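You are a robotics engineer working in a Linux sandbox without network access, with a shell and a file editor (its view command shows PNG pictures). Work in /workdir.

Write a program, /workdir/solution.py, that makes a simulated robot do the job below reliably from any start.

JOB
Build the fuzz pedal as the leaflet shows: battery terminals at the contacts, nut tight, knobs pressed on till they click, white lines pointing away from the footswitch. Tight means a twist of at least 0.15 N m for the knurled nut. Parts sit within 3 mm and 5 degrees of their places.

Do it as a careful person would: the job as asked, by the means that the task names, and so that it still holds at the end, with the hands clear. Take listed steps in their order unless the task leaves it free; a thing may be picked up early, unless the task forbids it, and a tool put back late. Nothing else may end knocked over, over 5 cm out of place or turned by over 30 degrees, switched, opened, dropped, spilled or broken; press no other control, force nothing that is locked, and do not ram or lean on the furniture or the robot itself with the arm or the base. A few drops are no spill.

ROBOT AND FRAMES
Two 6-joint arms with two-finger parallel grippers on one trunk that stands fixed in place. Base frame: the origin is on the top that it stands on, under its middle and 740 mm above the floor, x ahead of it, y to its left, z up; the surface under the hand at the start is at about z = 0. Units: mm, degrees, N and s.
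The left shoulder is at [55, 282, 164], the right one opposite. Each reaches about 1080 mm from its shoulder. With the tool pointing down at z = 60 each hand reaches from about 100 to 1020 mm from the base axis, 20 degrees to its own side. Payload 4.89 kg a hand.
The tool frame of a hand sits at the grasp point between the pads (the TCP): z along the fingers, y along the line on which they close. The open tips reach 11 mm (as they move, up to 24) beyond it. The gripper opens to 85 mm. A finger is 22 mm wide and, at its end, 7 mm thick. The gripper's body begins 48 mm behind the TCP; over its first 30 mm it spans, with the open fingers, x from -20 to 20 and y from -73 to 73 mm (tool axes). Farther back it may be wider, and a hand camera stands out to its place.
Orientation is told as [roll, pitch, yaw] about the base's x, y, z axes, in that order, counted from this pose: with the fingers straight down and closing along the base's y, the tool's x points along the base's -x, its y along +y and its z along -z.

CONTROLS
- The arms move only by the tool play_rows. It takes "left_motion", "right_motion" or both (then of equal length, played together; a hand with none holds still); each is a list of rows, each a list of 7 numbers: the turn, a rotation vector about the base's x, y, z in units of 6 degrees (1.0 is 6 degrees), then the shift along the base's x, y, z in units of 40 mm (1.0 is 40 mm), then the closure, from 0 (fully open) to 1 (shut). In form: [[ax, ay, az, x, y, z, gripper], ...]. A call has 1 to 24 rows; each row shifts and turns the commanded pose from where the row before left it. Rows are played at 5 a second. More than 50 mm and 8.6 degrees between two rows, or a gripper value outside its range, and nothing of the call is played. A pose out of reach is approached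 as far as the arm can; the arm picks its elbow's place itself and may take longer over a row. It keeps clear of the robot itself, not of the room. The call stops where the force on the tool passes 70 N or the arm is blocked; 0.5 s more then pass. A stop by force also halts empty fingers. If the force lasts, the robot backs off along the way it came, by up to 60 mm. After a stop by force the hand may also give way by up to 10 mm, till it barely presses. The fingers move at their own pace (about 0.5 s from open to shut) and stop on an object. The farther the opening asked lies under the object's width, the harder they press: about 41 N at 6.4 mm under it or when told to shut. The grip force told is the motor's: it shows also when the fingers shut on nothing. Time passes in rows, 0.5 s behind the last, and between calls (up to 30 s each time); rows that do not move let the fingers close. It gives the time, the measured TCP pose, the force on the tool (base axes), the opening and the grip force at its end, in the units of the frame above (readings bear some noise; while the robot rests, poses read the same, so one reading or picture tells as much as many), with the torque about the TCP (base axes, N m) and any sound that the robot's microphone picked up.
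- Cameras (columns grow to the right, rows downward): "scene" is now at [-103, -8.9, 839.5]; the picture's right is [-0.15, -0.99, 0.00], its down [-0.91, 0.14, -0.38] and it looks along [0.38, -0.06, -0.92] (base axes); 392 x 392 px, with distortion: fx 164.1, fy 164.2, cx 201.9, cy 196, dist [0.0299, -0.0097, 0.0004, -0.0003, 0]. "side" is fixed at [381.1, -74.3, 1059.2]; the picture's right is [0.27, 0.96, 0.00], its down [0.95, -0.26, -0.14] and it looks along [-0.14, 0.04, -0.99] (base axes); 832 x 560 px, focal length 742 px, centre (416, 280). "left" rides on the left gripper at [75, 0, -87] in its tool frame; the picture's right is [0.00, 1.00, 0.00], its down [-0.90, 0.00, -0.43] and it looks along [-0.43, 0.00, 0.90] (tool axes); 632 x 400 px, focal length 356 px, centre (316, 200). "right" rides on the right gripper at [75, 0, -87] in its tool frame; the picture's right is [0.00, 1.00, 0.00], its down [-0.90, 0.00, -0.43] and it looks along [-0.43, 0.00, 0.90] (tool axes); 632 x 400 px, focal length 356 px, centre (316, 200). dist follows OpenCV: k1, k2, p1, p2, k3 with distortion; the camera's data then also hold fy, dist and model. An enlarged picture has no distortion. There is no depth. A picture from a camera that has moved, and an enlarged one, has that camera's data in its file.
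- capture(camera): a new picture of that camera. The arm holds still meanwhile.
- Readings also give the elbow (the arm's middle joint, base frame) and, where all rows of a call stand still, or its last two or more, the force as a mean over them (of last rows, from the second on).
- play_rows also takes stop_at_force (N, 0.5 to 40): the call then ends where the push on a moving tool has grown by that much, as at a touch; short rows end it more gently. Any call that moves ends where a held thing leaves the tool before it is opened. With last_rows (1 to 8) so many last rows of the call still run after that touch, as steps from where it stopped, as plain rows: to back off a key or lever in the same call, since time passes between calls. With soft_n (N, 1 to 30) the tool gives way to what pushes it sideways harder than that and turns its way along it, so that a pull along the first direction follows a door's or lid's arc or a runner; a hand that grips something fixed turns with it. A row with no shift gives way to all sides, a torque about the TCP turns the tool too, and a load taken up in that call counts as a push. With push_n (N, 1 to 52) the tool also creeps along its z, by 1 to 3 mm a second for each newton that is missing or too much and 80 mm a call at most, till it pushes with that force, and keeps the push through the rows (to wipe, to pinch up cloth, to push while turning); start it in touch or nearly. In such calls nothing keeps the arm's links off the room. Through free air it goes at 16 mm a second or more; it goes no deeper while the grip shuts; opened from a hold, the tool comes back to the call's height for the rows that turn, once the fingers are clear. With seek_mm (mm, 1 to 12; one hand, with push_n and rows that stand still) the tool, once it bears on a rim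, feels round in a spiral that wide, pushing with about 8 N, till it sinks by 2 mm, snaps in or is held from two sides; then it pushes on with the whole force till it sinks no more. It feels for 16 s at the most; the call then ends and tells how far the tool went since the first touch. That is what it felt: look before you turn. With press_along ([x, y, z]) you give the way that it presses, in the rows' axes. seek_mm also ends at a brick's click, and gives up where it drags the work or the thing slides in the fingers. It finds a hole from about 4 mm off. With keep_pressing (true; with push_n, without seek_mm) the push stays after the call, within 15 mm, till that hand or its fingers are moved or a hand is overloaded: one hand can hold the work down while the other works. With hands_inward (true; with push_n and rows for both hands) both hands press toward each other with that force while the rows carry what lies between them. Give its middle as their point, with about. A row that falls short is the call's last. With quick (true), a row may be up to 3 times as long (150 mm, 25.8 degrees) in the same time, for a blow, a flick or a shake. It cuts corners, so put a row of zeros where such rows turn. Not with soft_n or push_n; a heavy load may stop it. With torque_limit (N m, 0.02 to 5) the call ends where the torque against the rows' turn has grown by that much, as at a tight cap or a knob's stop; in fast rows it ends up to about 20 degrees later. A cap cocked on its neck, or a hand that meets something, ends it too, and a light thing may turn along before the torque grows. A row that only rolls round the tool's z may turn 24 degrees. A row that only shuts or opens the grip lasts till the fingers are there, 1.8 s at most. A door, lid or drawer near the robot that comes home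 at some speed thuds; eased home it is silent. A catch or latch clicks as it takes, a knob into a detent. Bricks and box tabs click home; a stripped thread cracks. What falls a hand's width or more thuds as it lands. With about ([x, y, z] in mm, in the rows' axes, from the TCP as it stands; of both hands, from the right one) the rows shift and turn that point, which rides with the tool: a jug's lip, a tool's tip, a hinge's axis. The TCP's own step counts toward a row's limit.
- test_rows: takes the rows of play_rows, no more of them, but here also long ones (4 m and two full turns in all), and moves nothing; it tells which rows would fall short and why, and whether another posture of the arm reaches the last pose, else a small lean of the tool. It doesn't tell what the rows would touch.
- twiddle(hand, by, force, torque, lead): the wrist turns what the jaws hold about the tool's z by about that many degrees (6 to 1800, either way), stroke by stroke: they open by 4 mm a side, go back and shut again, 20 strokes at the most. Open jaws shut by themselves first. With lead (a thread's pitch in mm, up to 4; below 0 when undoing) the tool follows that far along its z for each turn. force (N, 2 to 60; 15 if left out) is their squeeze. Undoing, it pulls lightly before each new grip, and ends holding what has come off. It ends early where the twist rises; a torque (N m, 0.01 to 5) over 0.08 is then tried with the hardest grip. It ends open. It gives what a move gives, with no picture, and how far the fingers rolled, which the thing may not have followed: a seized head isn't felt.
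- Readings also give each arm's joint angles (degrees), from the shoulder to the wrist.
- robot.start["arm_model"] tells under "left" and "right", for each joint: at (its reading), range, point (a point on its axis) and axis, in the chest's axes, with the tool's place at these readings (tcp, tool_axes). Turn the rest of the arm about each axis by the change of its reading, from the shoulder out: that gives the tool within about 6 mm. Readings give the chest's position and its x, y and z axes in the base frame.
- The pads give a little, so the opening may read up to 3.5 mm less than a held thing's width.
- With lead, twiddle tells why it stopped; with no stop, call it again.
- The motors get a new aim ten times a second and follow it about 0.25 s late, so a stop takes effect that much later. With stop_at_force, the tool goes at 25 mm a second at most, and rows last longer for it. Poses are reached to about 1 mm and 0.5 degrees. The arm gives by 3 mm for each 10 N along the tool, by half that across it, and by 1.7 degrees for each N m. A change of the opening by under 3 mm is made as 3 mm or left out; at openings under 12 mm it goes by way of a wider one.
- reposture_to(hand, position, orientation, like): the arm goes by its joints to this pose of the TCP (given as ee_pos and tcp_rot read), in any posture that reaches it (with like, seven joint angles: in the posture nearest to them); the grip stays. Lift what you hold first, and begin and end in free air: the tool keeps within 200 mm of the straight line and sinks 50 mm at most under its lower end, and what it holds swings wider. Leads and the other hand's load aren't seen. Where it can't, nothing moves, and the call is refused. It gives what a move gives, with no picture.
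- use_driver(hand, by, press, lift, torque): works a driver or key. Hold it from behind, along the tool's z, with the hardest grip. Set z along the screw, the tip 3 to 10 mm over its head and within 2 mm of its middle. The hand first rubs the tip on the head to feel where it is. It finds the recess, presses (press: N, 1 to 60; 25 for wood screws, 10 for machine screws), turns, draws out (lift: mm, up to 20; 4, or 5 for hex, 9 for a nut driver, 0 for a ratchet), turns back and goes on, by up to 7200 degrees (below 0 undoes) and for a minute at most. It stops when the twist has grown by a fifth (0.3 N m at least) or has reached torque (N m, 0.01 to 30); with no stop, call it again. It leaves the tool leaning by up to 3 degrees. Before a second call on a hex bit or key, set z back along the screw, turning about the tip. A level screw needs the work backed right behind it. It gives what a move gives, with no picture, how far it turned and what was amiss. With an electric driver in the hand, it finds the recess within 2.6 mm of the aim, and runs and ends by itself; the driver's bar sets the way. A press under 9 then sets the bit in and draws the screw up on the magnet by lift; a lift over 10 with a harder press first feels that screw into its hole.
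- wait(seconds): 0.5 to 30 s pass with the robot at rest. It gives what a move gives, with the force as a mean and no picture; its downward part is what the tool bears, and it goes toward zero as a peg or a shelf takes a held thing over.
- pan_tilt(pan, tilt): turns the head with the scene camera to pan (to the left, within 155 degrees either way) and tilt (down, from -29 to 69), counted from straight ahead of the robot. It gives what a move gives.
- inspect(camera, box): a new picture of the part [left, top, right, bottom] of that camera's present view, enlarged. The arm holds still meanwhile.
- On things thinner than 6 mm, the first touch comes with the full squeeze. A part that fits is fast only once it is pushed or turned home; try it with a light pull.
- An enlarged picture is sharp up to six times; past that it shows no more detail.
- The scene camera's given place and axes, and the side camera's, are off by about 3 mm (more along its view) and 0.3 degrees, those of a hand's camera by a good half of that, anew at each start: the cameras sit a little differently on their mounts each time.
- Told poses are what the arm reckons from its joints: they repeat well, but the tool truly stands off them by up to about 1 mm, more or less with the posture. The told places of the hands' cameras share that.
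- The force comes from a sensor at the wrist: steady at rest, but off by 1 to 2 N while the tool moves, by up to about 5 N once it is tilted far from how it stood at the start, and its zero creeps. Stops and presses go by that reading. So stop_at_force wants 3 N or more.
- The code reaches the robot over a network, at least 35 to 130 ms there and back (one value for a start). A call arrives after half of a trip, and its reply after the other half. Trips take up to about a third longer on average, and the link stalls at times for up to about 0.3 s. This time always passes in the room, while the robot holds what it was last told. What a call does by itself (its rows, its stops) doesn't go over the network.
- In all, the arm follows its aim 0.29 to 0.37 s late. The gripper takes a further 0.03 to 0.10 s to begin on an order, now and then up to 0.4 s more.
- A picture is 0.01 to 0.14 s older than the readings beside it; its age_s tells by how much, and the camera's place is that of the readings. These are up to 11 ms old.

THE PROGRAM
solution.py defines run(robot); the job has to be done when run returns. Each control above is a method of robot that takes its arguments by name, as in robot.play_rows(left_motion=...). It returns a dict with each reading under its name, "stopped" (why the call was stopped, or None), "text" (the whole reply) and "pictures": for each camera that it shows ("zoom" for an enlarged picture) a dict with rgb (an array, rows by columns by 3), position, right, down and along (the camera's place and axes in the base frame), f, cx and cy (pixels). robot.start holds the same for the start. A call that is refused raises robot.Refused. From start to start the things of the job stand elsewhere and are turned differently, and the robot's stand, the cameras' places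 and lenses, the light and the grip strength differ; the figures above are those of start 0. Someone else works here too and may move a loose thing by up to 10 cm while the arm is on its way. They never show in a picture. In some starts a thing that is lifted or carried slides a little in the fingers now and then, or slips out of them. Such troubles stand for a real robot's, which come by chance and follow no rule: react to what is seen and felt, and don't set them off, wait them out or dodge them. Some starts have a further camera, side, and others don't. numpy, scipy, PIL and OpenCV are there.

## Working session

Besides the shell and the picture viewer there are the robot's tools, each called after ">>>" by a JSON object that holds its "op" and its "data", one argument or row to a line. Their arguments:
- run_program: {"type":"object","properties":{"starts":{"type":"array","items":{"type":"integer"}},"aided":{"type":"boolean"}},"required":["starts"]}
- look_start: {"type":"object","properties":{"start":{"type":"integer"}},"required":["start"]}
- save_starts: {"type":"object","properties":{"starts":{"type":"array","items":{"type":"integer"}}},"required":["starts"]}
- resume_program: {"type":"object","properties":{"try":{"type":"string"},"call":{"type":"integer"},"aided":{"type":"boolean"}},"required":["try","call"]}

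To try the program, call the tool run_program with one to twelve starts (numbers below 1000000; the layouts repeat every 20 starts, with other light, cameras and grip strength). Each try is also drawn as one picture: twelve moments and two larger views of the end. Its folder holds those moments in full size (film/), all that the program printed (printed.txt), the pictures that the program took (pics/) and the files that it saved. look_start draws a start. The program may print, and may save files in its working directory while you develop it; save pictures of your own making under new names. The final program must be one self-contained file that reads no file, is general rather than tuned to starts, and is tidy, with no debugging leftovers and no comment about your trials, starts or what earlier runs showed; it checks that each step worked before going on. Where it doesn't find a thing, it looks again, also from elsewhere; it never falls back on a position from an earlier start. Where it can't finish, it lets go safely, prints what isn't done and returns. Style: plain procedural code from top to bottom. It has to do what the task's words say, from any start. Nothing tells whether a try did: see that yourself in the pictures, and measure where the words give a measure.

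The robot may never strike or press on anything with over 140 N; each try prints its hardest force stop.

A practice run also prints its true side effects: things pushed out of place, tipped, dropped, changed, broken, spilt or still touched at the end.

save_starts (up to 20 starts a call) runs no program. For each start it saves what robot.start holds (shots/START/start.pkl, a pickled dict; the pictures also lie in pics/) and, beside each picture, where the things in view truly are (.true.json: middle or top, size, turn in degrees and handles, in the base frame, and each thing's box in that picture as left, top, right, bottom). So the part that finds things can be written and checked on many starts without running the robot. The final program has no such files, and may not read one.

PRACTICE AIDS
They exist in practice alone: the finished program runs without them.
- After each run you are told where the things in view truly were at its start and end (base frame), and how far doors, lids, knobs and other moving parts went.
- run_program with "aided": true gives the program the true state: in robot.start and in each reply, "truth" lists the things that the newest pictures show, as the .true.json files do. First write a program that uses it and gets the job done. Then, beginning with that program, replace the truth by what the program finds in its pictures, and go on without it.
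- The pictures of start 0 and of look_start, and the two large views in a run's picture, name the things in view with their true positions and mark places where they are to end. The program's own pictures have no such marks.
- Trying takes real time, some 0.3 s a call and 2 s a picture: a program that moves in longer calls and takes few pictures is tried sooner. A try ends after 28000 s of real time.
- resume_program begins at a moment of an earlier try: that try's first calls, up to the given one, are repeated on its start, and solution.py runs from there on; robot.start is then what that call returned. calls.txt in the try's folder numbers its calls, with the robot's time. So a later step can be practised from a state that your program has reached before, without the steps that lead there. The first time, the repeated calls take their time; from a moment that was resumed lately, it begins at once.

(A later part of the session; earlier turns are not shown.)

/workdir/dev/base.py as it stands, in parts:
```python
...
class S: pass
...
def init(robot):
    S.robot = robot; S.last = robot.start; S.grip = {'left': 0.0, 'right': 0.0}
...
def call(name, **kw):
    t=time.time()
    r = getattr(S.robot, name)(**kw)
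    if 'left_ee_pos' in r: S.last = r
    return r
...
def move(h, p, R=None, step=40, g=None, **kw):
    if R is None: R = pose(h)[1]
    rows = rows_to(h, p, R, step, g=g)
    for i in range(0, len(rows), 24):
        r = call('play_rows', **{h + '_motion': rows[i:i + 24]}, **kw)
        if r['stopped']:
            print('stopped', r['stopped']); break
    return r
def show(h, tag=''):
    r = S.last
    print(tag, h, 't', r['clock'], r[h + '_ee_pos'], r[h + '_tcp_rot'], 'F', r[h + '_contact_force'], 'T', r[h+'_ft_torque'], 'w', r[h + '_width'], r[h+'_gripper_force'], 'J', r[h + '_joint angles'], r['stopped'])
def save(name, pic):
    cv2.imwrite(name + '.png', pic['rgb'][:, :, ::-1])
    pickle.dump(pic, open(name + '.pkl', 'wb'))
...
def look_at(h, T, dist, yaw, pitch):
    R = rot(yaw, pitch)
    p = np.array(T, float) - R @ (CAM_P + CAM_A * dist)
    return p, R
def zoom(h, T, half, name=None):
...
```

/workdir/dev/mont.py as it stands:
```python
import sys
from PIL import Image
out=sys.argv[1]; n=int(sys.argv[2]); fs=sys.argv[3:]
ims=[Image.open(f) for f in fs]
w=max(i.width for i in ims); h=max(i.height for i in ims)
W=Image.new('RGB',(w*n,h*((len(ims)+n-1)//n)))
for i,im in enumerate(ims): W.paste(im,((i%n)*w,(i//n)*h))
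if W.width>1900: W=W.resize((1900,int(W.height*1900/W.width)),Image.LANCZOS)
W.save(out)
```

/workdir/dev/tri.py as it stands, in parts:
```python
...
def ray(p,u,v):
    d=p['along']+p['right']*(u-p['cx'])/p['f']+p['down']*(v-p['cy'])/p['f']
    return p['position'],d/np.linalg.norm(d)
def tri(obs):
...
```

```bash
cd /workdir; cat > dev/vis.py <<'EOF'
import numpy as np, cv2
from scipy.spatial.transform import Rotation

def frame(pos=(0, 0, 0), yaw=0.0, turn=None):
    T = np.eye(4)
    T[:3, :3] = Rotation.from_rotvec([0, 0, yaw] if turn is None else turn, degrees=True).as_matrix()
    T[:3, 3] = pos
    return T
def carry(T, P):
    return np.asarray(P, float) @ T[:3, :3].T + T[:3, 3]
def yaw_of(T):
    return np.degrees(np.arctan2(T[1, 0] - T[0, 1], T[0, 0] + T[1, 1]))
def tilt_of(T):
    return np.degrees(np.arccos(np.clip(T[2, 2], -1, 1)))
inv = np.linalg.inv

def block(x, y, hx, hy, z0, z1, corner=0.0, bevel=0.0, weight=1.0, hole=False, lid=False, foot=True):
    """An upright prism with a rounded rectangle as its outline."""
    corner = max(corner, bevel)
    pts, nrm = [], []
    for k in range(4):
        c, s = np.cos(k * np.pi / 2), np.sin(k * np.pi / 2)
        a, b = (hx, hy) if k % 2 == 0 else (hy, hx)
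        turn = np.array([[c, s], [-s, c]])
        n = int(min(2 * (b - corner) / 0.9, 40))
        along = (np.arange(n) + 0.5) / max(n, 1) * 2 - 1
        arc = (np.arange(int(corner * 1.6) + 2) + 0.5) / (int(corner * 1.6) + 2) * np.pi / 2
        out = np.c_[np.cos(arc), np.sin(arc)]
        pts += [np.c_[np.full(n, a - bevel), along * (b - corner)] @ turn, ([a - corner, b - corner] + (corner - bevel) * out) @ turn]
        nrm += [np.tile([1.0, 0.0], (n, 1)) @ turn, out @ turn]
    nrm = np.vstack(nrm)
    sharp = np.abs(nrm).max(1) < 0.999999
    return dict(x=x, y=y, hx=hx, hy=hy, z0=z0, z1=z1, corner=corner, bevel=bevel, weight=weight, hole=hole, lid=lid, foot=foot,
                pts=np.vstack(pts) + [x, y], nrm=-nrm if hole else nrm, use=~sharp | (corner >= 1.5))
def rod(x, y, r, z0, z1, **kw):
    return block(x, y, r, r, z0, z1, corner=r, **kw)

def hidden(P, eye, solids, margin=0.0):
    """Which of the points P are hidden from the eye by one of the solids."""
    d = eye - P
    d = d / np.linalg.norm(d, axis=1, keepdims=True)
    d[np.abs(d) < 1e-9] = 1e-9
    out = np.zeros(len(P), bool)
    for s in solids:
        o = P - [s['x'], s['y'], (s['z0'] + s['z1']) / 2]
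        half = np.array([s['hx'], s['hy'], (s['z1'] - s['z0']) / 2]) + margin
        t0, t1 = (-half - o) / d, (half - o) / d
        near, far = np.minimum(t0, t1).max(1), np.maximum(t0, t1).min(1)
        if s['corner'] == s['hx'] == s['hy']:
            a = (d[:, :2] ** 2).sum(1)
            mid = -(o[:, :2] * d[:, :2]).sum(1) / a
            gap = half[0] ** 2 - ((o[:, :2] + mid[:, None] * d[:, :2]) ** 2).sum(1)
            run = np.where(gap > 0, np.sqrt(np.abs(gap) / a), -1e9)
            near, far = np.maximum(near, mid - run), np.minimum(far, mid + run)
        out |= (far > np.maximum(near, 0)) & (far > 1.2)
    return out

def outline(model, eye):
    """Points on the visible outlines of a model, with their outward normals across the line of sight, weights, solid index."""
    rows = []
    for i, s in enumerate(model):
        if s['weight'] == 0:
            continue
        q, n, b = s['pts'], s['nrm'], s['bevel']
        facing = ((eye[:2] - q) * n).sum(1) + b * 0 > 0
        P, T, N = [], [], []
        for z, up in ((s['z1'] - b, 1), (s['z0'] + b, -1)):
            seen = (eye[2] - z) * up > 0
            m = s['use'] & ((facing != seen) | (s['lid'] and up == 1 and seen))
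            if up == -1 and not s['foot']:
                continue
            P.append(np.c_[q[m], np.full(m.sum(), z)])
            T.append(np.c_[-n[m, 1], n[m, 0], np.zeros(m.sum())])
            N.append(np.c_[n[m], np.zeros(m.sum())])
        if not s['hole'] and s['z1'] - s['z0'] > 4:
            zs = np.arange(s['z0'] + b + 1, s['z1'] - b - 0.5, 1.5)
            for k in np.nonzero(facing != np.roll(facing, -1))[0]:
                k2 = (k + 1) % len(q)
                f0, f1 = (eye[:2] - q[k]) @ n[k], (eye[:2] - q[k2]) @ n[k2]
                side = n[k] * abs(f1) + n[k2] * abs(f0)
                side /= np.linalg.norm(side)
                at = [s['x'], s['y']] + np.sign(side) * [s['hx'] - s['corner'], s['hy'] - s['corner']] + side * (s['corner'] - b)
                P.append(np.c_[np.tile(at, (len(zs), 1)), zs])
                T.append(np.tile([0.0, 0, 1], (len(zs), 1)))
                N.append(np.tile([side[0], side[1], 0], (len(zs), 1)))
        P, T, N = np.vstack(P), np.vstack(T), np.vstack(N)
        across = np.cross(T, eye - P)
        across /= np.linalg.norm(across, axis=1, keepdims=True) + 1e-12
        inner = [s['x'], s['y'], (s['z0'] + s['z1']) / 2]
        across *= np.where((across * (P - inner)).sum(1) < 0, -1, 1)[:, None]
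        P = P + across * b
        others = [o for o in model if o is not s and not o['hole'] and not (s['hole'] and o['z0'] <= s['z0'] and o['z1'] >= s['z1'] and o['hx'] > s['hx'] and abs(o['z1'] - s['z1']) < 0.1)]
        ok = ~hidden(P, eye, others, 0.15)
        rows.append(np.c_[P, across, np.full(len(P), s['weight']), np.full(len(P), i)][ok])
    rows = np.vstack(rows)
    return rows[:, :3], rows[:, 3:6], rows[:, 6], rows[:, 7].astype(int)

def pixels(view, Pc):
    return Pc[..., :2] / Pc[..., 2:] * view['f'] + view['c']

def make_view(pic):
    T = np.eye(4)
    T[:3, :3] = Rotation.from_matrix(np.c_[pic['right'], pic['down'], pic['along']]).as_matrix()
    T[:3, 3] = pic['position']
    rgb = pic['rgb'].astype(np.float32)
    return dict(told=T, f=pic['f'], c=np.array([pic['cx'], pic['cy']]) - 0.5, rgb=rgb, tone=cv2.GaussianBlur(np.sqrt(rgb + 4), (0, 0), 1.0))

def edge_offsets(view, cam, P, N, reach):
    """For outline points P (base) with normals N, how far along the normal (mm) the picture's best edge lies, and how strong it is."""
    C = inv(cam)
    Pc, Nc = carry(C, P), N @ C[:3, :3].T
    uv = pixels(view, Pc)
    line = Nc[:, :2] / np.linalg.norm(Nc[:, :2], axis=1, keepdims=True)
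    scale = ((pixels(view, Pc + 0.1 * Nc) - uv) * line).sum(1) * 10
    n = int(np.clip(reach * np.median(scale), 3, 60)) + 1
    s = np.arange(-n, n + 1.0)
    xy = (uv[:, None] + s[None, :, None] * line[:, None]).astype(np.float32)
    prof = cv2.remap(view['tone'], xy[..., 0], xy[..., 1], cv2.INTER_LINEAR, borderMode=cv2.BORDER_REPLICATE)
    g = np.linalg.norm(prof[:, 2:] - prof[:, :-2], axis=2) / 2
    s = s[1:-1]
    peak = (g[:, 1:-1] >= g[:, :-2]) & (g[:, 1:-1] > g[:, 2:])
    merit = np.sqrt(g[:, 1:-1]) * peak * np.exp(-(s[1:-1] / n) ** 2)
    k = merit.argmax(1) + 1
    i = np.arange(len(P))
    a, b, c = g[i, k - 1], g[i, k], g[i, k + 1]
    off = (s[k] + np.clip(0.5 * (a - c) / np.minimum(a - 2 * b + c, -1e-6), -0.5, 0.5)) / scale
    h, w = view['tone'].shape[:2]
    inside = (uv[:, 0] > 3) & (uv[:, 0] < w - 4) & (uv[:, 1] > 3) & (uv[:, 1] < h - 4) & (Pc[:, 2] > 10)
    return off, b * (merit.max(1) > 0), inside, scale

def draw(view, cam, model, T, scale=2):
    P, N, W, I = outline(model, carry(inv(T), cam[:3, 3]))
    uv = pixels(view, carry(inv(cam) @ T, P))
    im = cv2.resize(np.clip((view['rgb'] / 255) ** 0.7 * 255, 0, 255).astype(np.uint8), None, fx=scale, fy=scale, interpolation=cv2.INTER_CUBIC)
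    for u, v in (uv + 0.5) * scale - 0.5:
        cv2.circle(im, (int(round(u * 16)), int(round(v * 16))), 14, (0, 255, 255), -1, cv2.LINE_AA, 4)
    return im[:, :, ::-1]
EOF
cat > dev/geo.py <<'EOF'
import sys; sys.path.insert(0,'dev')
from vis import *
import pickle,glob
np.set_printoptions(precision=2,suppress=True,linewidth=150)
D=dict(zp=5.,zp0=2.5,cy=-38.,ch=10.,cz=33.5,bx=16.5,bxi=13.6,by0=-8.5,by1=5.5,by2=36.5,by3=50.5,bz=15.,sx=20.,sy0=-7.,sy1=49.,sz=25.,sr=3.,pr=1.5,pz=29.,tr=5.,tz=56.,ur=6.,uz=47.,
 bt=1.6,hx=20.,hy=28.,hr=2.,m=-13.,f=17.,fx=15.,cr=8.,canz=9.6,shr=3.,shz=27.5,
 sh=33.,Hy=-38.,Hr=6.6,hm=8.,hf=38.,hfx=15.,hrr=3.8,st=2.,
 bw=13.25,bl=24.25,bh=17.5,bs=9.,nr=12.,nh=9.,ni=6.15,nl=11.5)
def chassis(d):
    m=[block(0,0,29,60,d['zp0'],d['zp'],corner=4,lid=True,foot=False),block(0,d['cy'],d['ch'],d['ch'],d['zp'],d['cz'],bevel=0.8,foot=False),
       rod(0,d['cy'],d['ur'],d['cz']+2,d['uz'],foot=False),rod(0,d['cy'],d['tr'],d['uz'],d['tz'],foot=False),rod(0,d['cy'],8.5,d['cz'],d['cz']+2.5,weight=0),rod(0,d['cy'],4,d['tz'],58,weight=0)]
    t=(d['bx']-d['bxi'])/2
    for s in(-1,1):
        for a,b in((d['by0'],d['by1']),(d['by2'],d['by3'])):
            m.append(block(s*(d['bx']-t),(a+b)/2,t,(b-a)/2,d['zp'],d['bz']))
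        for y in (d['sy0'],d['sy1']): m.append(rod(s*d['sx'],y,d['sr'],d['zp'],d['sz'],foot=False))
    m+=[block(0,d['by0']+t,d['bxi'],t,d['zp'],d['bz']),block(0,d['by3']-t,d['bxi'],t,d['zp'],d['bz'],weight=0.3)]
    m+=[rod(-d['sx'],d['sy0'],d['pr'],d['sz'],d['pz'],foot=False),rod(d['sx'],d['sy1'],d['pr'],d['sz'],d['pz'],foot=False)]
    return m
def board(d):
    m=[block(0,0,25,33,0,d['bt'],corner=2,lid=True,foot=False)]
    for s in(-1,1): m.append(rod(s*d['hx'],s*d['hy'],d['hr'],0,d['bt'],hole=True,lid=True,foot=False))
    for x,y in((0,d['m']),(d['fx'],d['f']),(-d['fx'],d['f'])):
        m+=[rod(x,y,d['cr'],d['bt'],d['canz'],lid=True,foot=False),rod(x,y,d['shr'],d['canz'],d['shz'],foot=False)]
    for x,y in((-17,-4),(17,-4),(17,-18)): m.append(block(x,y,3.5,4.5,d['bt'],6.6,bevel=0.6))
    return m
def shell(d):
    m=[block(0,0,29,60,0,d['sh'],corner=4,bevel=0.3,foot=False)]
    for x,y,r in((0,d['Hy'],d['Hr']),(0,d['hm'],d['hrr']),(d['hfx'],d['hf'],d['hrr']),(-d['hfx'],d['hf'],d['hrr'])): m.append(rod(x,y,r,d['sh']-d['st'],d['sh'],hole=True))
    return m
def battery(d):
    return [block(0,(d['bs']-d['bl'])/2,d['bw'],(d['bs']+d['bl'])/2,0,d['bh'],bevel=1.),block(0,(d['bs']+d['bl'])/2,d['bw'],(d['bl']-d['bs'])/2,0,d['bh'],bevel=1.)]
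def nut(d):
    return [rod(0,0,d['nl'],0,d['nh'],lid=True,foot=False),rod(0,0,d['ni']+0.7,d['nh']-0.5,d['nh'],hole=True,lid=True,foot=False)]
M=dict(chassis=(chassis,frame((277,-37,0),-11)),board=(board,frame((384,74,0),-56)),shell=(shell,frame((137,34,0),-29)),battery=(battery,frame((227,186,0),108)),nut=(nut,frame((404,171,0),0)))
V={k:[make_view(pickle.load(open(f,'rb'))) for f in sorted(glob.glob('runs/003_start0/v_%s_*.pkl'%k))] for k in M}
names=list(M); keys=list(D)
pose={k:M[k][1] for k in M}; mount=np.eye(4)
PV=len(sys.argv)>1
allv=[v for k in names for v in V[k]]
for v in allv: v['d']=np.zeros(3)
for it,reach in enumerate([3,2.5,2,1.5,1.2,1,0.8,0.8,0.6,0.6,0.6]):
    nP=6+3*len(names)+len(keys)+3*len(allv)
    H=np.zeros((nP,nP));g=np.zeros(nP); rep=[]; vi=0
    for oi,k in enumerate(names):
        model=M[k][0](D); T=pose[k]
        var={q:M[k][0]({**D,q:D[q]+0.01}) for q in keys} if it>2 else {}
        for v in V[k]:
            cam=frame(v['d'])@v['told']@mount; eye=carry(inv(T),cam[:3,3])
            P,N,W,I=outline(model,eye)
            Pw,Nw=carry(T,P),N@T[:3,:3].T
            off,st,ins,sc=edge_offsets(v,cam,Pw,Nw,reach)
            w=W*ins*np.clip(st/0.4,0,1)/(1+(off/(reach*0.25))**2)
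            J=np.zeros((len(P),nP))
            Pc,Nc=carry(inv(cam),Pw),Nw@cam[:3,:3]
            J[:,:3]=-Nc; J[:,3:6]=-np.cross(Pc,Nc)*np.pi/180
            J[:,6+3*oi:8+3*oi]=Nw[:,:2]; J[:,8+3*oi]=np.cross(Pw-T[:3,3],Nw)[:,2]*np.pi/180
            J[:,nP-3*len(allv)+3*vi:][:,:3]=-Nw; vi+=1
            for qi,q in enumerate(keys):
                if q in var and any(abs(a[z]-b[z])>1e-9 for a,b in zip(var[q],model) for z in('x','y','hx','hy','z0','z1')):
                    P2,_,_,I2=outline(var[q],eye)
                    j=np.linalg.norm(P[:,None]-P2[None]+100*(I[:,None]!=I2[None])[...,None],axis=2).argmin(1)
                    dd=P2[j]-P; dd[np.linalg.norm(dd,axis=1)>0.05]=0
                    J[:,6+3*len(names)+qi]=(dd*N).sum(1)/0.01
            H+=J.T@(J*w[:,None]);g+=J.T@(w*off); rep.append(np.sqrt((w*off**2).sum()/w.sum()))
    lam=np.r_[np.full(6,0.05),np.full(3*len(names),0.01),np.full(len(keys),1.0),np.full(3*len(allv),3. if PV and it>1 else 1e6)]
    if PV: g[-3*len(allv):]-=3.*np.concatenate([v['d'] for v in allv])
    x=np.linalg.solve(H+np.diag(lam),g)
    mount=mount@frame(x[:3],turn=x[3:6])
    for oi,k in enumerate(names):
        d=x[6+3*oi:9+3*oi]; pose[k]=frame(pose[k][:3,3]+[d[0],d[1],0],yaw_of(pose[k])+d[2])
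    for qi,q in enumerate(keys): D[q]+=x[6+3*len(names)+qi]
    for vi,v in enumerate(allv): v['d']=v['d']+x[nP-3*len(allv)+3*vi:][:3]
print(np.array(rep))
print('mount',mount[:3,3],Rotation.from_matrix(mount[:3,:3]).as_rotvec(degrees=True))
for k in names: print(k,pose[k][:3,3],round(yaw_of(pose[k]),2))
print({k:round(float(v),2) for k,v in D.items()})
if PV: print(np.array([v['d'] for v in allv]).T)
for k in names:
    for i,v in enumerate(V[k]): cv2.imwrite('pics/o_%s_%d.png'%(k,i),draw(v,frame(v['d'])@v['told']@mount,M[k][0](D),pose[k],1.5))
EOF
time python3 dev/geo.py;  python3 dev/geo.py 1; python3 dev/mont.py pics/m1.png 2 pics/o_chassis_[1248].png pics/o_board_[24].png
```

```text
[0.08 0.14 0.1  0.08 0.08 0.11 0.1  0.1  0.11 0.09 0.09 0.1  0.08 0.11 0.11 0.09 0.07 0.09 0.14 0.08 0.07 0.13 0.15 0.13 0.18]
mount [-0.4   1.03 -0.36] [-0.09  0.27 -0.12]
chassis [276.53 -37.44   0.  ] -10.78
board [383.57  73.56   0.  ] -55.47
shell [136.67  33.96   0.  ] -28.53
battery [227.86 185.92   0.  ] 108.44
nut [403.76 169.75   0.  ] -0.0
{'zp': 6.61, 'zp0': 2.5, 'cy': -38.1, 'ch': 9.98, 'cz': 35.02, 'bx': 16.37, 'bxi': 14.0, 'by0': -8.1, 'by1': 5.48, 'by2': 36.6, 'by3': 50.1, 'bz': 15.69, 'sx': 20.09, 'sy0': -7.04, 'sy1': 49.1, 'sz': 25.62, 'sr': 2.87, 'pr': 1.58, 'pz': 30.72, 'tr': 4.85, 'tz': 57.07, 'ur': 5.98, 'uz': 46.84, 'bt': 2.52, 'hx': 20.08, 'hy': 28.06, 'hr': 1.97, 'm': -13.03, 'f': 17.06, 'fx': 15.05, 'cr': 8.04, 'canz': 11.55, 'shr': 3.01, 'shz': 28.49, 'sh': 33.85, 'Hy': -38.1, 'Hr': 6.48, 'hm': 7.92, 'hf': 38.03, 'hfx': 15.05, 'hrr': 3.79, 'st': 2.51, 'bw': 13.27, 'bl': 24.22, 'bh': 18.0, 'bs': 9.7, 'nr': 12.0, 'nh': 9.36, 'ni': 5.98, 'nl': 11.69}
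[0.07 0.08 0.08 0.07 0.06 0.08 0.09 0.08 0.1  0.08 0.08 0.06 0.08 0.07 0.06 0.06 0.06 0.06 0.05 0.04 0.06 0.08 0.14 0.14 0.18]
mount [0.28 0.41 0.49] [-0.13  0.07  0.11]
chassis [276.49 -37.48   0.  ] -11.06
board [383.53  73.7    0.  ] -55.75
shell [136.59  33.98   0.  ] -28.8
battery [227.88 186.03   0.  ] 108.15
nut [403.51 169.34   0.  ] -0.0
{'zp': 5.67, 'zp0': 2.5, 'cy': -38.11, 'ch': 9.98, 'cz': 34.03, 'bx': 16.36, 'bxi': 13.97, 'by0': -8.06, 'by1': 5.5, 'by2': 36.62, 'by3': 50.14, 'bz': 14.74, 'sx': 20.08, 'sy0': -7.01, 'sy1': 49.12, 'sz': 24.66, 'sr': 2.86, 'pr': 1.59, 'pz': 29.87, 'tr': 4.85, 'tz': 56.17, 'ur': 5.97, 'uz': 45.79, 'bt': 1.58, 'hx': 20.05, 'hy': 28.05, 'hr': 1.97, 'm': -13.04, 'f': 17.01, 'fx': 15.03, 'cr': 8.03, 'canz': 10.63, 'shr': 3.01, 'shz': 27.59, 'sh': 32.97, 'Hy': -38.07, 'Hr': 6.5, 'hm': 7.98, 'hf': 38.02, 'hfx': 15.03, 'hrr': 3.79, 'st': 2.52, 'bw': 13.27, 'bl': 24.23, 'bh': 16.92, 'bs': 9.7, 'nr': 12.0, 'nh': 9.2, 'ni': 6.0, 'nl': 11.64}
[[ 0.47 -0.11 -0.24 -0.09  0.09  0.01  0.04 -0.04 -0.12  0.16  0.02 -0.02  0.12 -0.29  0.42  0.01 -0.43  0.06  0.08 -0.12  0.13 -0.15 -0.04  0.07
  -0.03]
 [-0.01 -0.16  0.09 -0.03  0.26 -0.19  0.23 -0.27  0.08 -0.34 -0.15  0.22  0.17  0.1  -0.04 -0.16  0.19 -0.27  0.09  0.32  0.08 -0.23 -0.   -0.03
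   0.03]
 [ 0.01 -0.11 -0.14 -0.01 -0.1  -0.03  0.14 -0.1   0.17 -0.35 -0.15 -0.16 -0.12 -0.24 -0.15  0.09  0.03 -0.1   0.04 -0.18 -0.02 -0.19  0.07 -0.04
  -0.04]]
real	1m3.604s
user	1m12.874s
sys	0m4.610s
```

```bash
cd /workdir
cat > dev/e3.py <<'EOF'
def run(robot):
    init(robot)
    h='right'
    move('left', [450, 350, 350])
    move(h, [450, -300, 330])
    move(h, [330, -280, 100]); show(h)
    for k in range(3):
        call('play_rows', right_motion=[[0]*7]); show(h,'still')
    for d in (0.2,0.2,0.2,0.5,0.5,-0.5,-0.5,1,-1,3,-3):
        call('play_rows', right_motion=[[0,0,0,d/40,0,0,0]]); show(h,'dx %g'%d)
    call('wait', seconds=1); show(h,'wait')
    for d in (0.2,0.2,-0.5,1,-1):
        call('play_rows', right_motion=[[0,0,d/6,0,0,0,0]]); show(h,'dyaw %g'%d)
    for g in (0,0.2,0.4,0.6,0.8,1.0):
        S.grip[h]=g
        r=call('play_rows', right_motion=[[0]*6+[g]]); show(h,'g %g'%g)
        save('f_%d'%(g*10), call('capture',camera=h)['pictures'][h])
        move(h,[330,-280,32])
        r=call('play_rows', right_motion=[[0]*5+[-2/40,g]]*14, stop_at_force=4); show(h,'touch')
        r=call('wait',seconds=0.5); show(h,'wait')
        r=call('play_rows', right_motion=[[0]*5+[-1/40,g]]); show(h,'1 down')
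        move(h,[330,-280,60]); show(h,'up')
    print(r['text'])
    move(h,[330,-280,120],g=0)
    r=call('test_rows', right_motion=[[0,0,0,-40/40,0,0,0]]*6); print(r)
    r=call('test_rows', right_motion=[[0,0,0,-330/40,280/40,0,0]]); print(r)
    r=call('test_rows', right_motion=[[0,0,0,0,10/40,0,0]]); print(r)
    T = np.array([210,-210,8])
    move(h,[260,-210,150])
    for i, (yaw, pitch, dist) in enumerate([(0, 25.5, 170), (0, 0, 160), (60, 0, 160), (90, -15, 190)]):
        p, R = look_at(h, T, dist, yaw, pitch)
        move(h, p, R); show(h, 'knob')
        zoom(h, T, 18, 'v_knob_%d' % i)
EOF
cat dev/base.py dev/e3.py > solution.py
```

```text
(no output)
```

>>> {"op": "run_program", "data": {
  "starts": [0]
}}

```text
start 0: the program ran to its end; ended at 80 s after 78 calls; force stops 0; side effects: none; picture: runs/004_start0/film.png
truly, at the start (base frame, mm): pedal chassis middle [277.0, -37.0, 29.0], turned -11.0 degrees; block battery middle [227.0, 186.0, 9.0], turned 108.0 degrees; circuit board middle [384.0, 74.0, 15.0], turned -56.0 degrees; pedal shell middle [137.0, 34.0, 16.0], turned -29.0 degrees; knurled nut middle [404.0, 171.0, 5.0], turned 60.0 degrees; pointer knob middle [108.0, -238.0, 8.0], turned 43.0 degrees; pointer knob middle [210.0, -210.0, 8.0], turned 67.0 degrees; pointer knob middle [317.0, -127.0, 8.0], turned -83.0 degrees; pedal leaflet middle [564.0, -8.0, 133.0], turned -89.0 degrees; pickup leaflet middle [577.0, 610.0, 133.0], turned -90.0 degrees; pickup cover middle [328.0, 420.0, 10.0], turned -87.0 degrees; steel pole middle [243.0, 360.0, 17.0], turned -90.0 degrees; steel pole middle [243.0, 390.0, 17.0], turned -90.0 degrees
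truly, at the end (base frame, mm): pedal chassis middle [277.0, -37.0, 29.0], turned -11.0 degrees; block battery middle [227.0, 186.0, 9.0], turned 108.0 degrees; circuit board middle [384.0, 74.0, 15.0], turned -56.0 degrees; pedal shell middle [137.0, 34.0, 16.0], turned -29.0 degrees; knurled nut middle [404.0, 171.0, 5.0], turned 60.0 degrees; pointer knob middle [108.0, -238.0, 8.0], turned 43.0 degrees; pointer knob middle [210.0, -210.0, 8.0], turned 67.0 degrees; pointer knob middle [317.0, -127.0, 8.0], turned -83.0 degrees; board rest middle [253.0, 95.0, 8.0], turned -90.0 degrees; pickup cover middle [328.0, 420.0, 10.0], turned -87.0 degrees; pickup leaflet middle [577.0, 610.0, 133.0], turned -90.0 degrees; steel pole middle [243.0, 360.0, 17.0], turned -90.0 degrees; steel pole middle [243.0, 390.0, 17.0], turned -90.0 degrees; steel pole middle [243.0, 420.0, 17.0], turned -90.0 degrees; steel pole middle [243.0, 450.0, 17.0], turned -90.0 degrees; pedal leaflet middle [564.0, -8.0, 133.0], turned -89.0 degrees
1, -0.4, -0.6]
left_ft_torque: [0.08, 0.03, -0.01]
left_width: 85.2
left_gripper_force: 0.1
left_joint angles: [-9.5, -16.2, 0.0, 103.4, 87.2, 90.0, -9.5]
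left_elbow: [-56.1, 393.8, 572.0]
right_ee_pos: [330.4, -280.6, 23.5]
right_tcp_rot: [0.1, -0.1, 0.0]
right_contact_force: [-0.9, -0.4, 2.3]
right_ft_torque: [0.05, 0.02, 0.01]
right_width: 0.0
right_gripper_force: 30.8
right_joint angles: [1.1, -7.3, 0.0, 152.0, 144.8, 89.9, 1.1]
right_elbow: [6.0, -413.9, 586.1]
right joints allow a turn about the tool's z of: [170.0, -170.0]
chest position: [0.1, 0.0, 164.1]
chest axes: [[1.0, 0.0, 0.0], [0.0, 1.0, 0.0], [0.0, 0.0, 1.0]]
head pan, tilt: [-8.9, 67.4]
{'stopped': None, 'text': "right hand would fall short: row 3, 4, 5, 6 (row 3: the arm would meet the robot's body; short by 9.0 mm and 0.0 degrees; no clear posture reaches the last pose from here; it does with the tool turned by [-30.0, 0.0, 0.0] degrees about the base axes)", 'right hand would fall short': "row 3, 4, 5, 6 (row 3: the arm would meet the robot's body; short by 9.0 mm and 0.0 degrees; no clear posture reaches the last pose from here; it does with the tool turned by [-30.0, 0.0, 0.0] degrees about the base axes)", 'pictures': {}}
{'stopped': None, 'text': "right hand would fall short: row 1 (row 1: the arm would meet the robot's body; short by 51.0 mm and 0.0 degrees; no clear posture reaches the last pose from here; it does with the tool turned by [-21.0, 21.0, 0.0] degrees about the base axes)", 'right hand would fall short': "row 1 (row 1: the arm would meet the robot's body; short by 51.0 mm and 0.0 degrees; no clear posture reaches the last pose from here; it does with the tool turned by [-21.0, 21.0, 0.0] degrees about the base axes)", 'pictures': {}}
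{'stopped': None, 'text': 'every row is in reach', 'every row is in reach': '', 'pictures': {}}
knob right t 73.0 [240.7, -209.2, 68.2] [-0.1, 25.6, 0.1] F [-1.7, 0.1, -1.3] T [0.02, -0.15, 0.0] w 85.2 0.0 J [14.4, -7.9, 0.0, 138.8, 106.0, 84.0, 13.0] None
knob right t 74.8 [216.0, -210.4, 64.8] [0.3, 0.1, -0.3] F [-0.1, -0.4, -0.4] T [0.05, -0.03, 0.0] w 85.2 0.1 J [22.1, -26.2, 0.0, 153.7, 127.5, 89.7, 22.4] None
knob right t 78.1 [211.9, -205.0, 65.7] [-0.1, 0.2, 60.0] F [0.1, -0.2, -1.1] T [0.02, 0.01, 0.01] w 85.2 0.1 J [24.3, -25.4, 0.0, 153.2, 127.7, 90.2, -35.6] None
knob right t 79.8 [209.9, -230.9, 82.7] [0.7, -12.0, 83.3] F [-1.5, 1.2, -0.5] T [-0.18, -0.2, -0.07] w 85.2 0.0 J [1.9, -48.7, 0.0, 157.6, 110.0, 78.0, -81.4] None
```

```bash
cd /workdir; R=runs/004_start0; grep ' right t' $R/printed.txt | sed 's/ J \[.*\]//' | cut -c1-190 | head -48; python3 dev/mont.py pics/m1.png 3 $R/f_0.png $R/f_4.png $R/f_8.png $R/v_knob_[012].png
```

```text
 right t 5.3 [330.2, -280.5, 100.7] [0.0, 0.0, 0.0] F [0.6, -0.2, -0.9] T [0.02, 0.07, 0.0] w 85.2 0.0 None
still right t 6.2 [330.4, -280.4, 100.7] [0.0, 0.0, 0.0] F [0.6, -0.3, -0.9] T [0.04, 0.06, 0.01] w 85.2 0.1 None
still right t 7.1 [330.4, -280.4, 100.7] [0.0, 0.0, 0.0] F [0.6, -0.3, -0.8] T [0.03, 0.06, 0.01] w 85.2 0.0 None
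still right t 8.0 [330.4, -280.4, 100.7] [0.0, 0.0, 0.0] F [0.5, -0.3, -0.8] T [0.04, 0.05, 0.0] w 85.2 0.0 None
dx 0.2 right t 8.9 [330.4, -280.4, 100.7] [0.0, 0.0, 0.0] F [0.6, -0.3, -0.8] T [0.05, 0.06, 0.01] w 85.2 0.1 None
dx 0.2 right t 9.8 [330.4, -280.4, 100.7] [0.0, 0.0, 0.0] F [0.6, -0.3, -0.9] T [0.05, 0.06, 0.01] w 85.2 0.0 None
dx 0.2 right t 10.8 [331.2, -280.5, 100.4] [0.0, 0.0, 0.0] F [0.2, -0.5, -0.8] T [0.07, 0.01, 0.01] w 85.2 0.1 None
dx 0.5 right t 11.7 [331.2, -280.5, 100.4] [0.0, 0.0, 0.0] F [0.4, -0.4, -0.6] T [0.05, 0.04, 0.01] w 85.2 0.1 None
dx 0.5 right t 12.6 [332.1, -280.6, 100.6] [0.0, 0.0, 0.0] F [0.3, -0.6, -0.9] T [0.07, 0.03, 0.01] w 85.2 0.0 None
dx -0.5 right t 13.5 [331.0, -280.7, 100.3] [0.0, 0.0, 0.0] F [-0.2, 0.2, -0.2] T [-0.04, -0.06, 0.01] w 85.2 0.0 None
dx -0.5 right t 14.4 [331.0, -280.7, 100.3] [0.0, 0.0, 0.0] F [-0.5, 0.3, -0.2] T [-0.06, -0.1, 0.01] w 85.2 0.1 None
dx 1 right t 15.3 [331.9, -280.7, 100.4] [0.0, 0.1, 0.0] F [0.0, 0.0, -0.8] T [0.0, -0.02, 0.0] w 85.2 0.1 None
dx -1 right t 16.2 [331.2, -280.5, 100.5] [0.0, 0.0, 0.0] F [0.0, -0.4, -0.5] T [0.04, -0.02, 0.0] w 85.2 0.1 None
dx 3 right t 17.1 [334.0, -280.2, 100.4] [0.0, 0.1, 0.0] F [0.0, -0.1, -1.5] T [0.0, -0.03, 0.01] w 85.2 0.0 None
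dx -3 right t 18.1 [331.2, -279.9, 100.4] [0.0, 0.0, 0.0] F [0.9, 0.8, -1.3] T [-0.11, 0.11, -0.01] w 85.2 0.0 None
wait right t 19.6 [331.3, -279.9, 100.5] [0.0, 0.0, 0.0] F [0.9, 0.6, -1.3] T [-0.08, 0.11, 0.0] w 85.2 0.0 None
dyaw 0.2 right t 20.5 [331.3, -279.9, 100.5] [0.0, 0.0, 0.0] F [0.8, 0.7, -1.3] T [-0.11, 0.1, 0.0] w 85.2 0.1 None
dyaw 0.2 right t 21.4 [331.0, -280.5, 100.5] [0.0, 0.0, 0.5] F [-0.2, 0.0, -1.2] T [0.0, -0.04, 0.0] w 85.2 0.1 None
dyaw -0.5 right t 22.3 [331.0, -280.5, 100.5] [0.0, 0.0, 0.0] F [-0.4, -0.6, -1.8] T [0.09, -0.08, -0.01] w 85.2 0.1 None
dyaw 1 right t 23.2 [331.0, -280.5, 100.5] [0.0, 0.0, 1.0] F [-0.7, 0.2, -0.5] T [-0.04, -0.11, 0.0] w 85.2 0.1 None
dyaw -1 right t 24.2 [331.0, -280.5, 100.4] [0.0, 0.0, 0.0] F [0.2, 1.1, -0.9] T [-0.15, 0.02, 0.0] w 85.2 0.1 None
g 0 right t 25.1 [331.0, -280.5, 100.5] [0.0, 0.0, 0.0] F [0.0, 1.0, -0.7] T [-0.15, 0.0, 0.01] w 85.2 0.0 None
touch right t 29.4 [330.1, -280.0, 10.7] [0.0, 0.0, 0.0] F [0.3, 0.4, -0.6] T [-0.05, -0.01, 0.0] w 85.2 0.5 stopped in row 13 (right hand): the force on the tool changed by as much as was a
wait right t 30.5 [330.0, -280.0, 10.7] [0.0, 0.0, 0.0] F [0.1, 0.0, -1.0] T [0.0, -0.03, 0.01] w 85.2 0.4 None
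1 down right t 31.4 [330.0, -280.0, 10.7] [0.0, 0.0, 0.0] F [-0.8, 0.1, 1.8] T [-0.04, 0.0, 0.01] w 85.2 0.5 None
up right t 32.5 [329.6, -279.9, 58.9] [0.0, 0.0, 0.0] F [-1.0, 0.4, -0.9] T [-0.05, -0.15, -0.02] w 85.2 0.1 None
g 0.2 right t 33.6 [329.6, -279.9, 58.8] [0.0, 0.0, 0.0] F [-0.9, 0.4, -1.0] T [-0.06, -0.14, -0.02] w 68.0 0.1 None
touch right t 37.2 [330.2, -280.0, 16.6] [0.0, 0.0, 0.0] F [-0.6, 0.7, -0.1] T [-0.09, -0.12, -0.01] w 68.4 0.0 stopped in row 10 (right hand): the force on the tool changed by as much as wa
wait right t 38.2 [330.2, -280.0, 16.6] [0.0, 0.0, 0.0] F [-0.4, 0.6, -0.6] T [-0.07, -0.11, 0.01] w 68.4 0.3 None
1 down right t 39.2 [330.2, -280.0, 16.6] [0.0, 0.0, 0.0] F [-1.3, 0.8, 2.3] T [-0.12, -0.08, 0.0] w 68.4 0.1 None
up right t 40.3 [330.1, -279.7, 59.2] [0.0, -0.1, 0.0] F [-0.6, -0.2, -1.1] T [0.0, -0.09, -0.01] w 68.0 0.0 None
g 0.4 right t 41.4 [330.2, -279.8, 59.1] [0.0, 0.0, 0.0] F [-0.9, 0.0, -1.2] T [-0.02, -0.14, -0.01] w 51.2 0.0 None
touch right t 44.6 [329.7, -280.5, 20.5] [0.0, 0.0, 0.0] F [0.3, 0.7, -0.6] T [-0.09, 0.01, 0.02] w 51.2 0.1 stopped in row 8 (right hand): the force on the tool changed by as much as was as
wait right t 45.6 [329.7, -280.5, 20.5] [0.0, 0.0, 0.0] F [0.1, 0.5, -0.7] T [-0.07, 0.0, 0.0] w 51.2 0.1 None
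1 down right t 46.6 [329.7, -280.5, 20.5] [0.0, 0.0, 0.0] F [-0.5, 0.5, 1.7] T [-0.09, 0.04, 0.03] w 51.2 0.0 None
up right t 47.5 [330.1, -279.8, 58.9] [0.1, -0.1, 0.0] F [0.2, 0.2, -1.3] T [-0.03, 0.01, -0.01] w 51.2 0.0 None
g 0.6 right t 48.6 [330.2, -279.9, 59.1] [0.1, 0.0, 0.0] F [0.3, 0.4, -1.3] T [-0.06, 0.02, -0.02] w 34.1 0.0 None
touch right t 51.4 [330.3, -279.8, 23.0] [0.0, 0.0, 0.0] F [-0.3, 0.5, -0.6] T [-0.07, -0.11, 0.01] w 34.1 0.1 stopped in row 7 (right hand): the force on the tool changed by as much as was 
wait right t 52.5 [330.2, -279.8, 23.0] [0.0, -0.1, 0.0] F [-0.5, 0.4, -1.1] T [-0.06, -0.08, 0.01] w 34.1 0.1 None
1 down right t 53.4 [330.2, -279.8, 23.0] [0.0, 0.0, 0.0] F [-1.2, 0.5, 1.9] T [-0.08, -0.05, 0.0] w 34.1 0.6 None
up right t 54.3 [329.5, -279.9, 58.8] [0.1, -0.1, 0.0] F [0.1, -0.1, -0.9] T [0.0, 0.0, -0.02] w 34.1 0.1 None
g 0.8 right t 55.4 [329.5, -279.9, 58.8] [0.1, -0.1, 0.0] F [0.6, 0.0, -1.1] T [0.0, 0.06, -0.02] w 17.2 0.0 None
touch right t 58.2 [330.3, -279.9, 24.2] [0.0, -0.1, 0.0] F [-0.1, 0.2, -0.3] T [-0.03, -0.05, 0.01] w 17.2 0.0 stopped in row 6 (right hand): the force on the tool changed by as much as was
wait right t 59.3 [330.3, -279.9, 24.2] [0.1, -0.1, 0.0] F [0.0, -0.1, -0.7] T [0.0, -0.03, 0.01] w 17.2 0.0 None
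1 down right t 60.2 [330.3, -279.9, 24.1] [0.0, 0.0, 0.0] F [-1.0, 0.0, 2.4] T [-0.01, 0.02, 0.0] w 17.2 0.0 None
up right t 61.1 [329.8, -279.7, 58.8] [0.1, -0.2, 0.0] F [-0.4, 0.4, -1.4] T [-0.06, -0.08, -0.01] w 17.2 0.1 None
g 1 right t 62.2 [329.8, -279.7, 58.8] [0.1, -0.1, 0.0] F [-0.5, 0.4, -1.7] T [-0.06, -0.09, -0.01] w 0.0 30.7 None
touch right t 65.1 [330.5, -280.6, 23.6] [0.1, -0.1, 0.0] F [0.3, -0.3, -0.6] T [0.05, -0.03, 0.01] w 0.0 31.0 stopped in row 7 (right hand): the force on the tool changed by as much as was 
```

View /workdir/pics/m1.png

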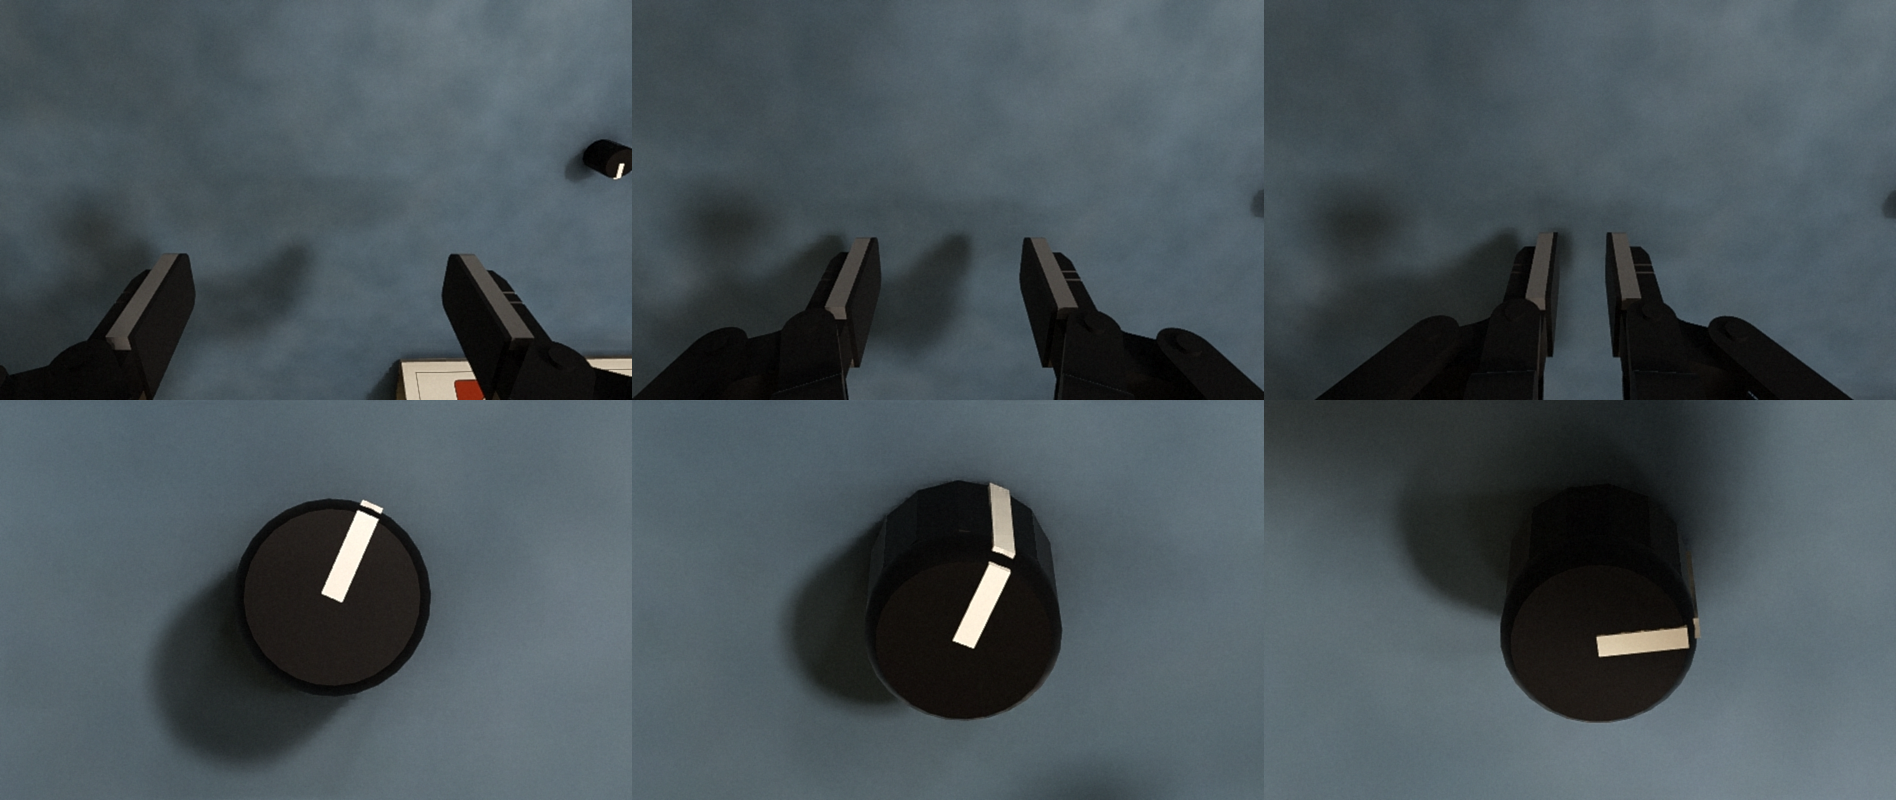

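```bash
cd /workdir
cat > dev/ortho.py <<'EOF'
import pickle,numpy as np,cv2,sys
def ortho(p,z=0,x0=-150,x1=850,y0=-750,y1=750,res=2):
    X,Y=np.meshgrid(np.arange(x1,x0,-res),np.arange(y1,y0,-res),indexing='ij')
    d=np.stack([X,Y,0*X+z],-1)-p['position']; w=d@p['along']
    u=(p['cx']+p['f']*(d@p['right'])/w-.5).astype('f4');v=(p['cy']+p['f']*(d@p['down'])/w-.5).astype('f4')
    return cv2.remap(p['rgb'],u,v,cv2.INTER_LINEAR)
if __name__=='__main__':
    ims=[]
    for i in (1,2,3,8,10,13,15,16,19):
        im=ortho(pickle.load(open(f'shots/{i}/start.pkl','rb'))['pictures']['side'],res=2.5).copy()
        for y in range(-700,701,100):
            c=int((750-y)/2.5);cv2.line(im,(c,0),(c,400),(255,255,0) if y else (255,0,0),1)
        for x in range(-100,801,100):
            r=int((850-x)/2.5);cv2.line(im,(0,r),(600,r),(255,255,0) if x else (255,0,0),1)
        cv2.putText(im,str(i),(5,25),0,1,(255,255,255),2); ims.append(im)
    cv2.imwrite('pics/m1.png',np.vstack([np.hstack(ims[k:k+3]) for k in (0,3,6)])[:,:,::-1])
EOF
python3 dev/ortho.py; grep -h -A0 -o '"name": "circuit board[^}]*}' shots/{2,5,6,12,14}/pics/000_s*.true.json; grep -h -o '"name": "board rest[^}]*}' shots/{4,5}/pics/000_side.true.json;  grep -h -o '"name": "pole holder[^}]*}' shots/13/pics/*.true.json
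```

```text
"name": "circuit board", "centre": [220.0, -89.0, 22.0], "size": [50.0, 66.0, 29.0], "yaw": 131.0, "tilt": 14, "foot_top_z": [0.0, 45.0], "box": [218, 210, 253, 241]}
--
"name": "circuit board", "centre": [220.0, -89.0, 22.0], "size": [50.0, 66.0, 29.0], "yaw": 131.0, "tilt": 14, "foot_top_z": [0.0, 45.0], "box": [421, 329, 458, 369]}
--
"name": "circuit board", "centre": [217.0, 97.0, 26.0], "size": [50.0, 66.0, 29.0], "yaw": -27.0, "tilt": 17, "foot_top_z": [0.0, 51.0], "box": [207, 265, 241, 288]}
--
"name": "circuit board", "centre": [217.0, 97.0, 26.0], "size": [50.0, 66.0, 29.0], "yaw": -27.0, "tilt": 17, "foot_top_z": [0.0, 51.0], "box": [314, 344, 350, 374]}
--
"name": "circuit board", "centre": [358.0, 91.0, 26.0], "size": [50.0, 66.0, 29.0], "yaw": 157.0, "tilt": 23, "foot_top_z": [0.0, 53.0], "box": [192, 256, 229, 290]}
--
"name": "circuit board", "centre": [358.0, 91.0, 26.0], "size": [50.0, 66.0, 29.0], "yaw": 157.0, "tilt": 23, "foot_top_z": [0.0, 53.0], "box": [470, 310, 517, 353]}
--
"name": "circuit board", "centre": [307.0, -158.0, 26.0], "size": [50.0, 66.0, 29.0], "yaw": 97.0, "tilt": 34, "foot_top_z": [0.0, 52.0], "box": [168, 199, 206, 228]}
--
"name": "circuit board", "centre": [307.0, -158.0, 26.0], "size": [50.0, 66.0, 29.0], "yaw": 97.0, "tilt": 34, "foot_top_z": [0.0, 52.0], "box": [524, 246, 545, 283]}
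--
"name": "circuit board", "centre": [252.0, -17.0, 22.0], "size": [50.0, 66.0, 29.0], "yaw": 29.0, "tilt": 14, "foot_top_z": [0.0, 44.0], "box": [245, 238, 277, 257]}
--
"name": "circuit board", "centre": [252.0, -17.0, 22.0], "size": [50.0, 66.0, 29.0], "yaw": 29.0, "tilt": 14, "foot_top_z": [0.0, 44.0], "box": [445, 290, 471, 312]}
"name": "board rest", "centre": [303.0, 95.0, 8.0], "size": [40.0, 80.0, 15.0], "yaw": -90.0, "tilt": 0, "foot_top_z": [0.0, 15.0], "box": [320, 257, 350, 301]}
"name": "board rest", "centre": [231.0, 132.0, 8.0], "size": [40.0, 80.0, 15.0], "yaw": -79.0, "tilt": 0, "foot_top_z": [0.0, 15.0], "box": [301, 336, 331, 379]}
"name": "pole holder", "centre": [173.0, 470.0, 7.0], "size": [150.0, 70.0, 13.0], "yaw": -90.0, "tilt": 0, "foot_top_z": [0.0, 13.0]}
"name": "pole holder", "centre": [173.0, 470.0, 7.0], "size": [150.0, 70.0, 13.0], "yaw": -90.0, "tilt": 0, "foot_top_z": [0.0, 13.0]}
"name": "pole holder", "centre": [173.0, 470.0, 7.0], "size": [150.0, 70.0, 13.0], "yaw": -90.0, "tilt": 0, "foot_top_z": [0.0, 13.0], "box": [244, 357, 329, 400]}
"name": "pole holder", "centre": [173.0, 470.0, 7.0], "size": [150.0, 70.0, 13.0], "yaw": -90.0, "tilt": 0, "foot_top_z": [0.0, 13.0], "box": [137, 432, 180, 452]}
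```

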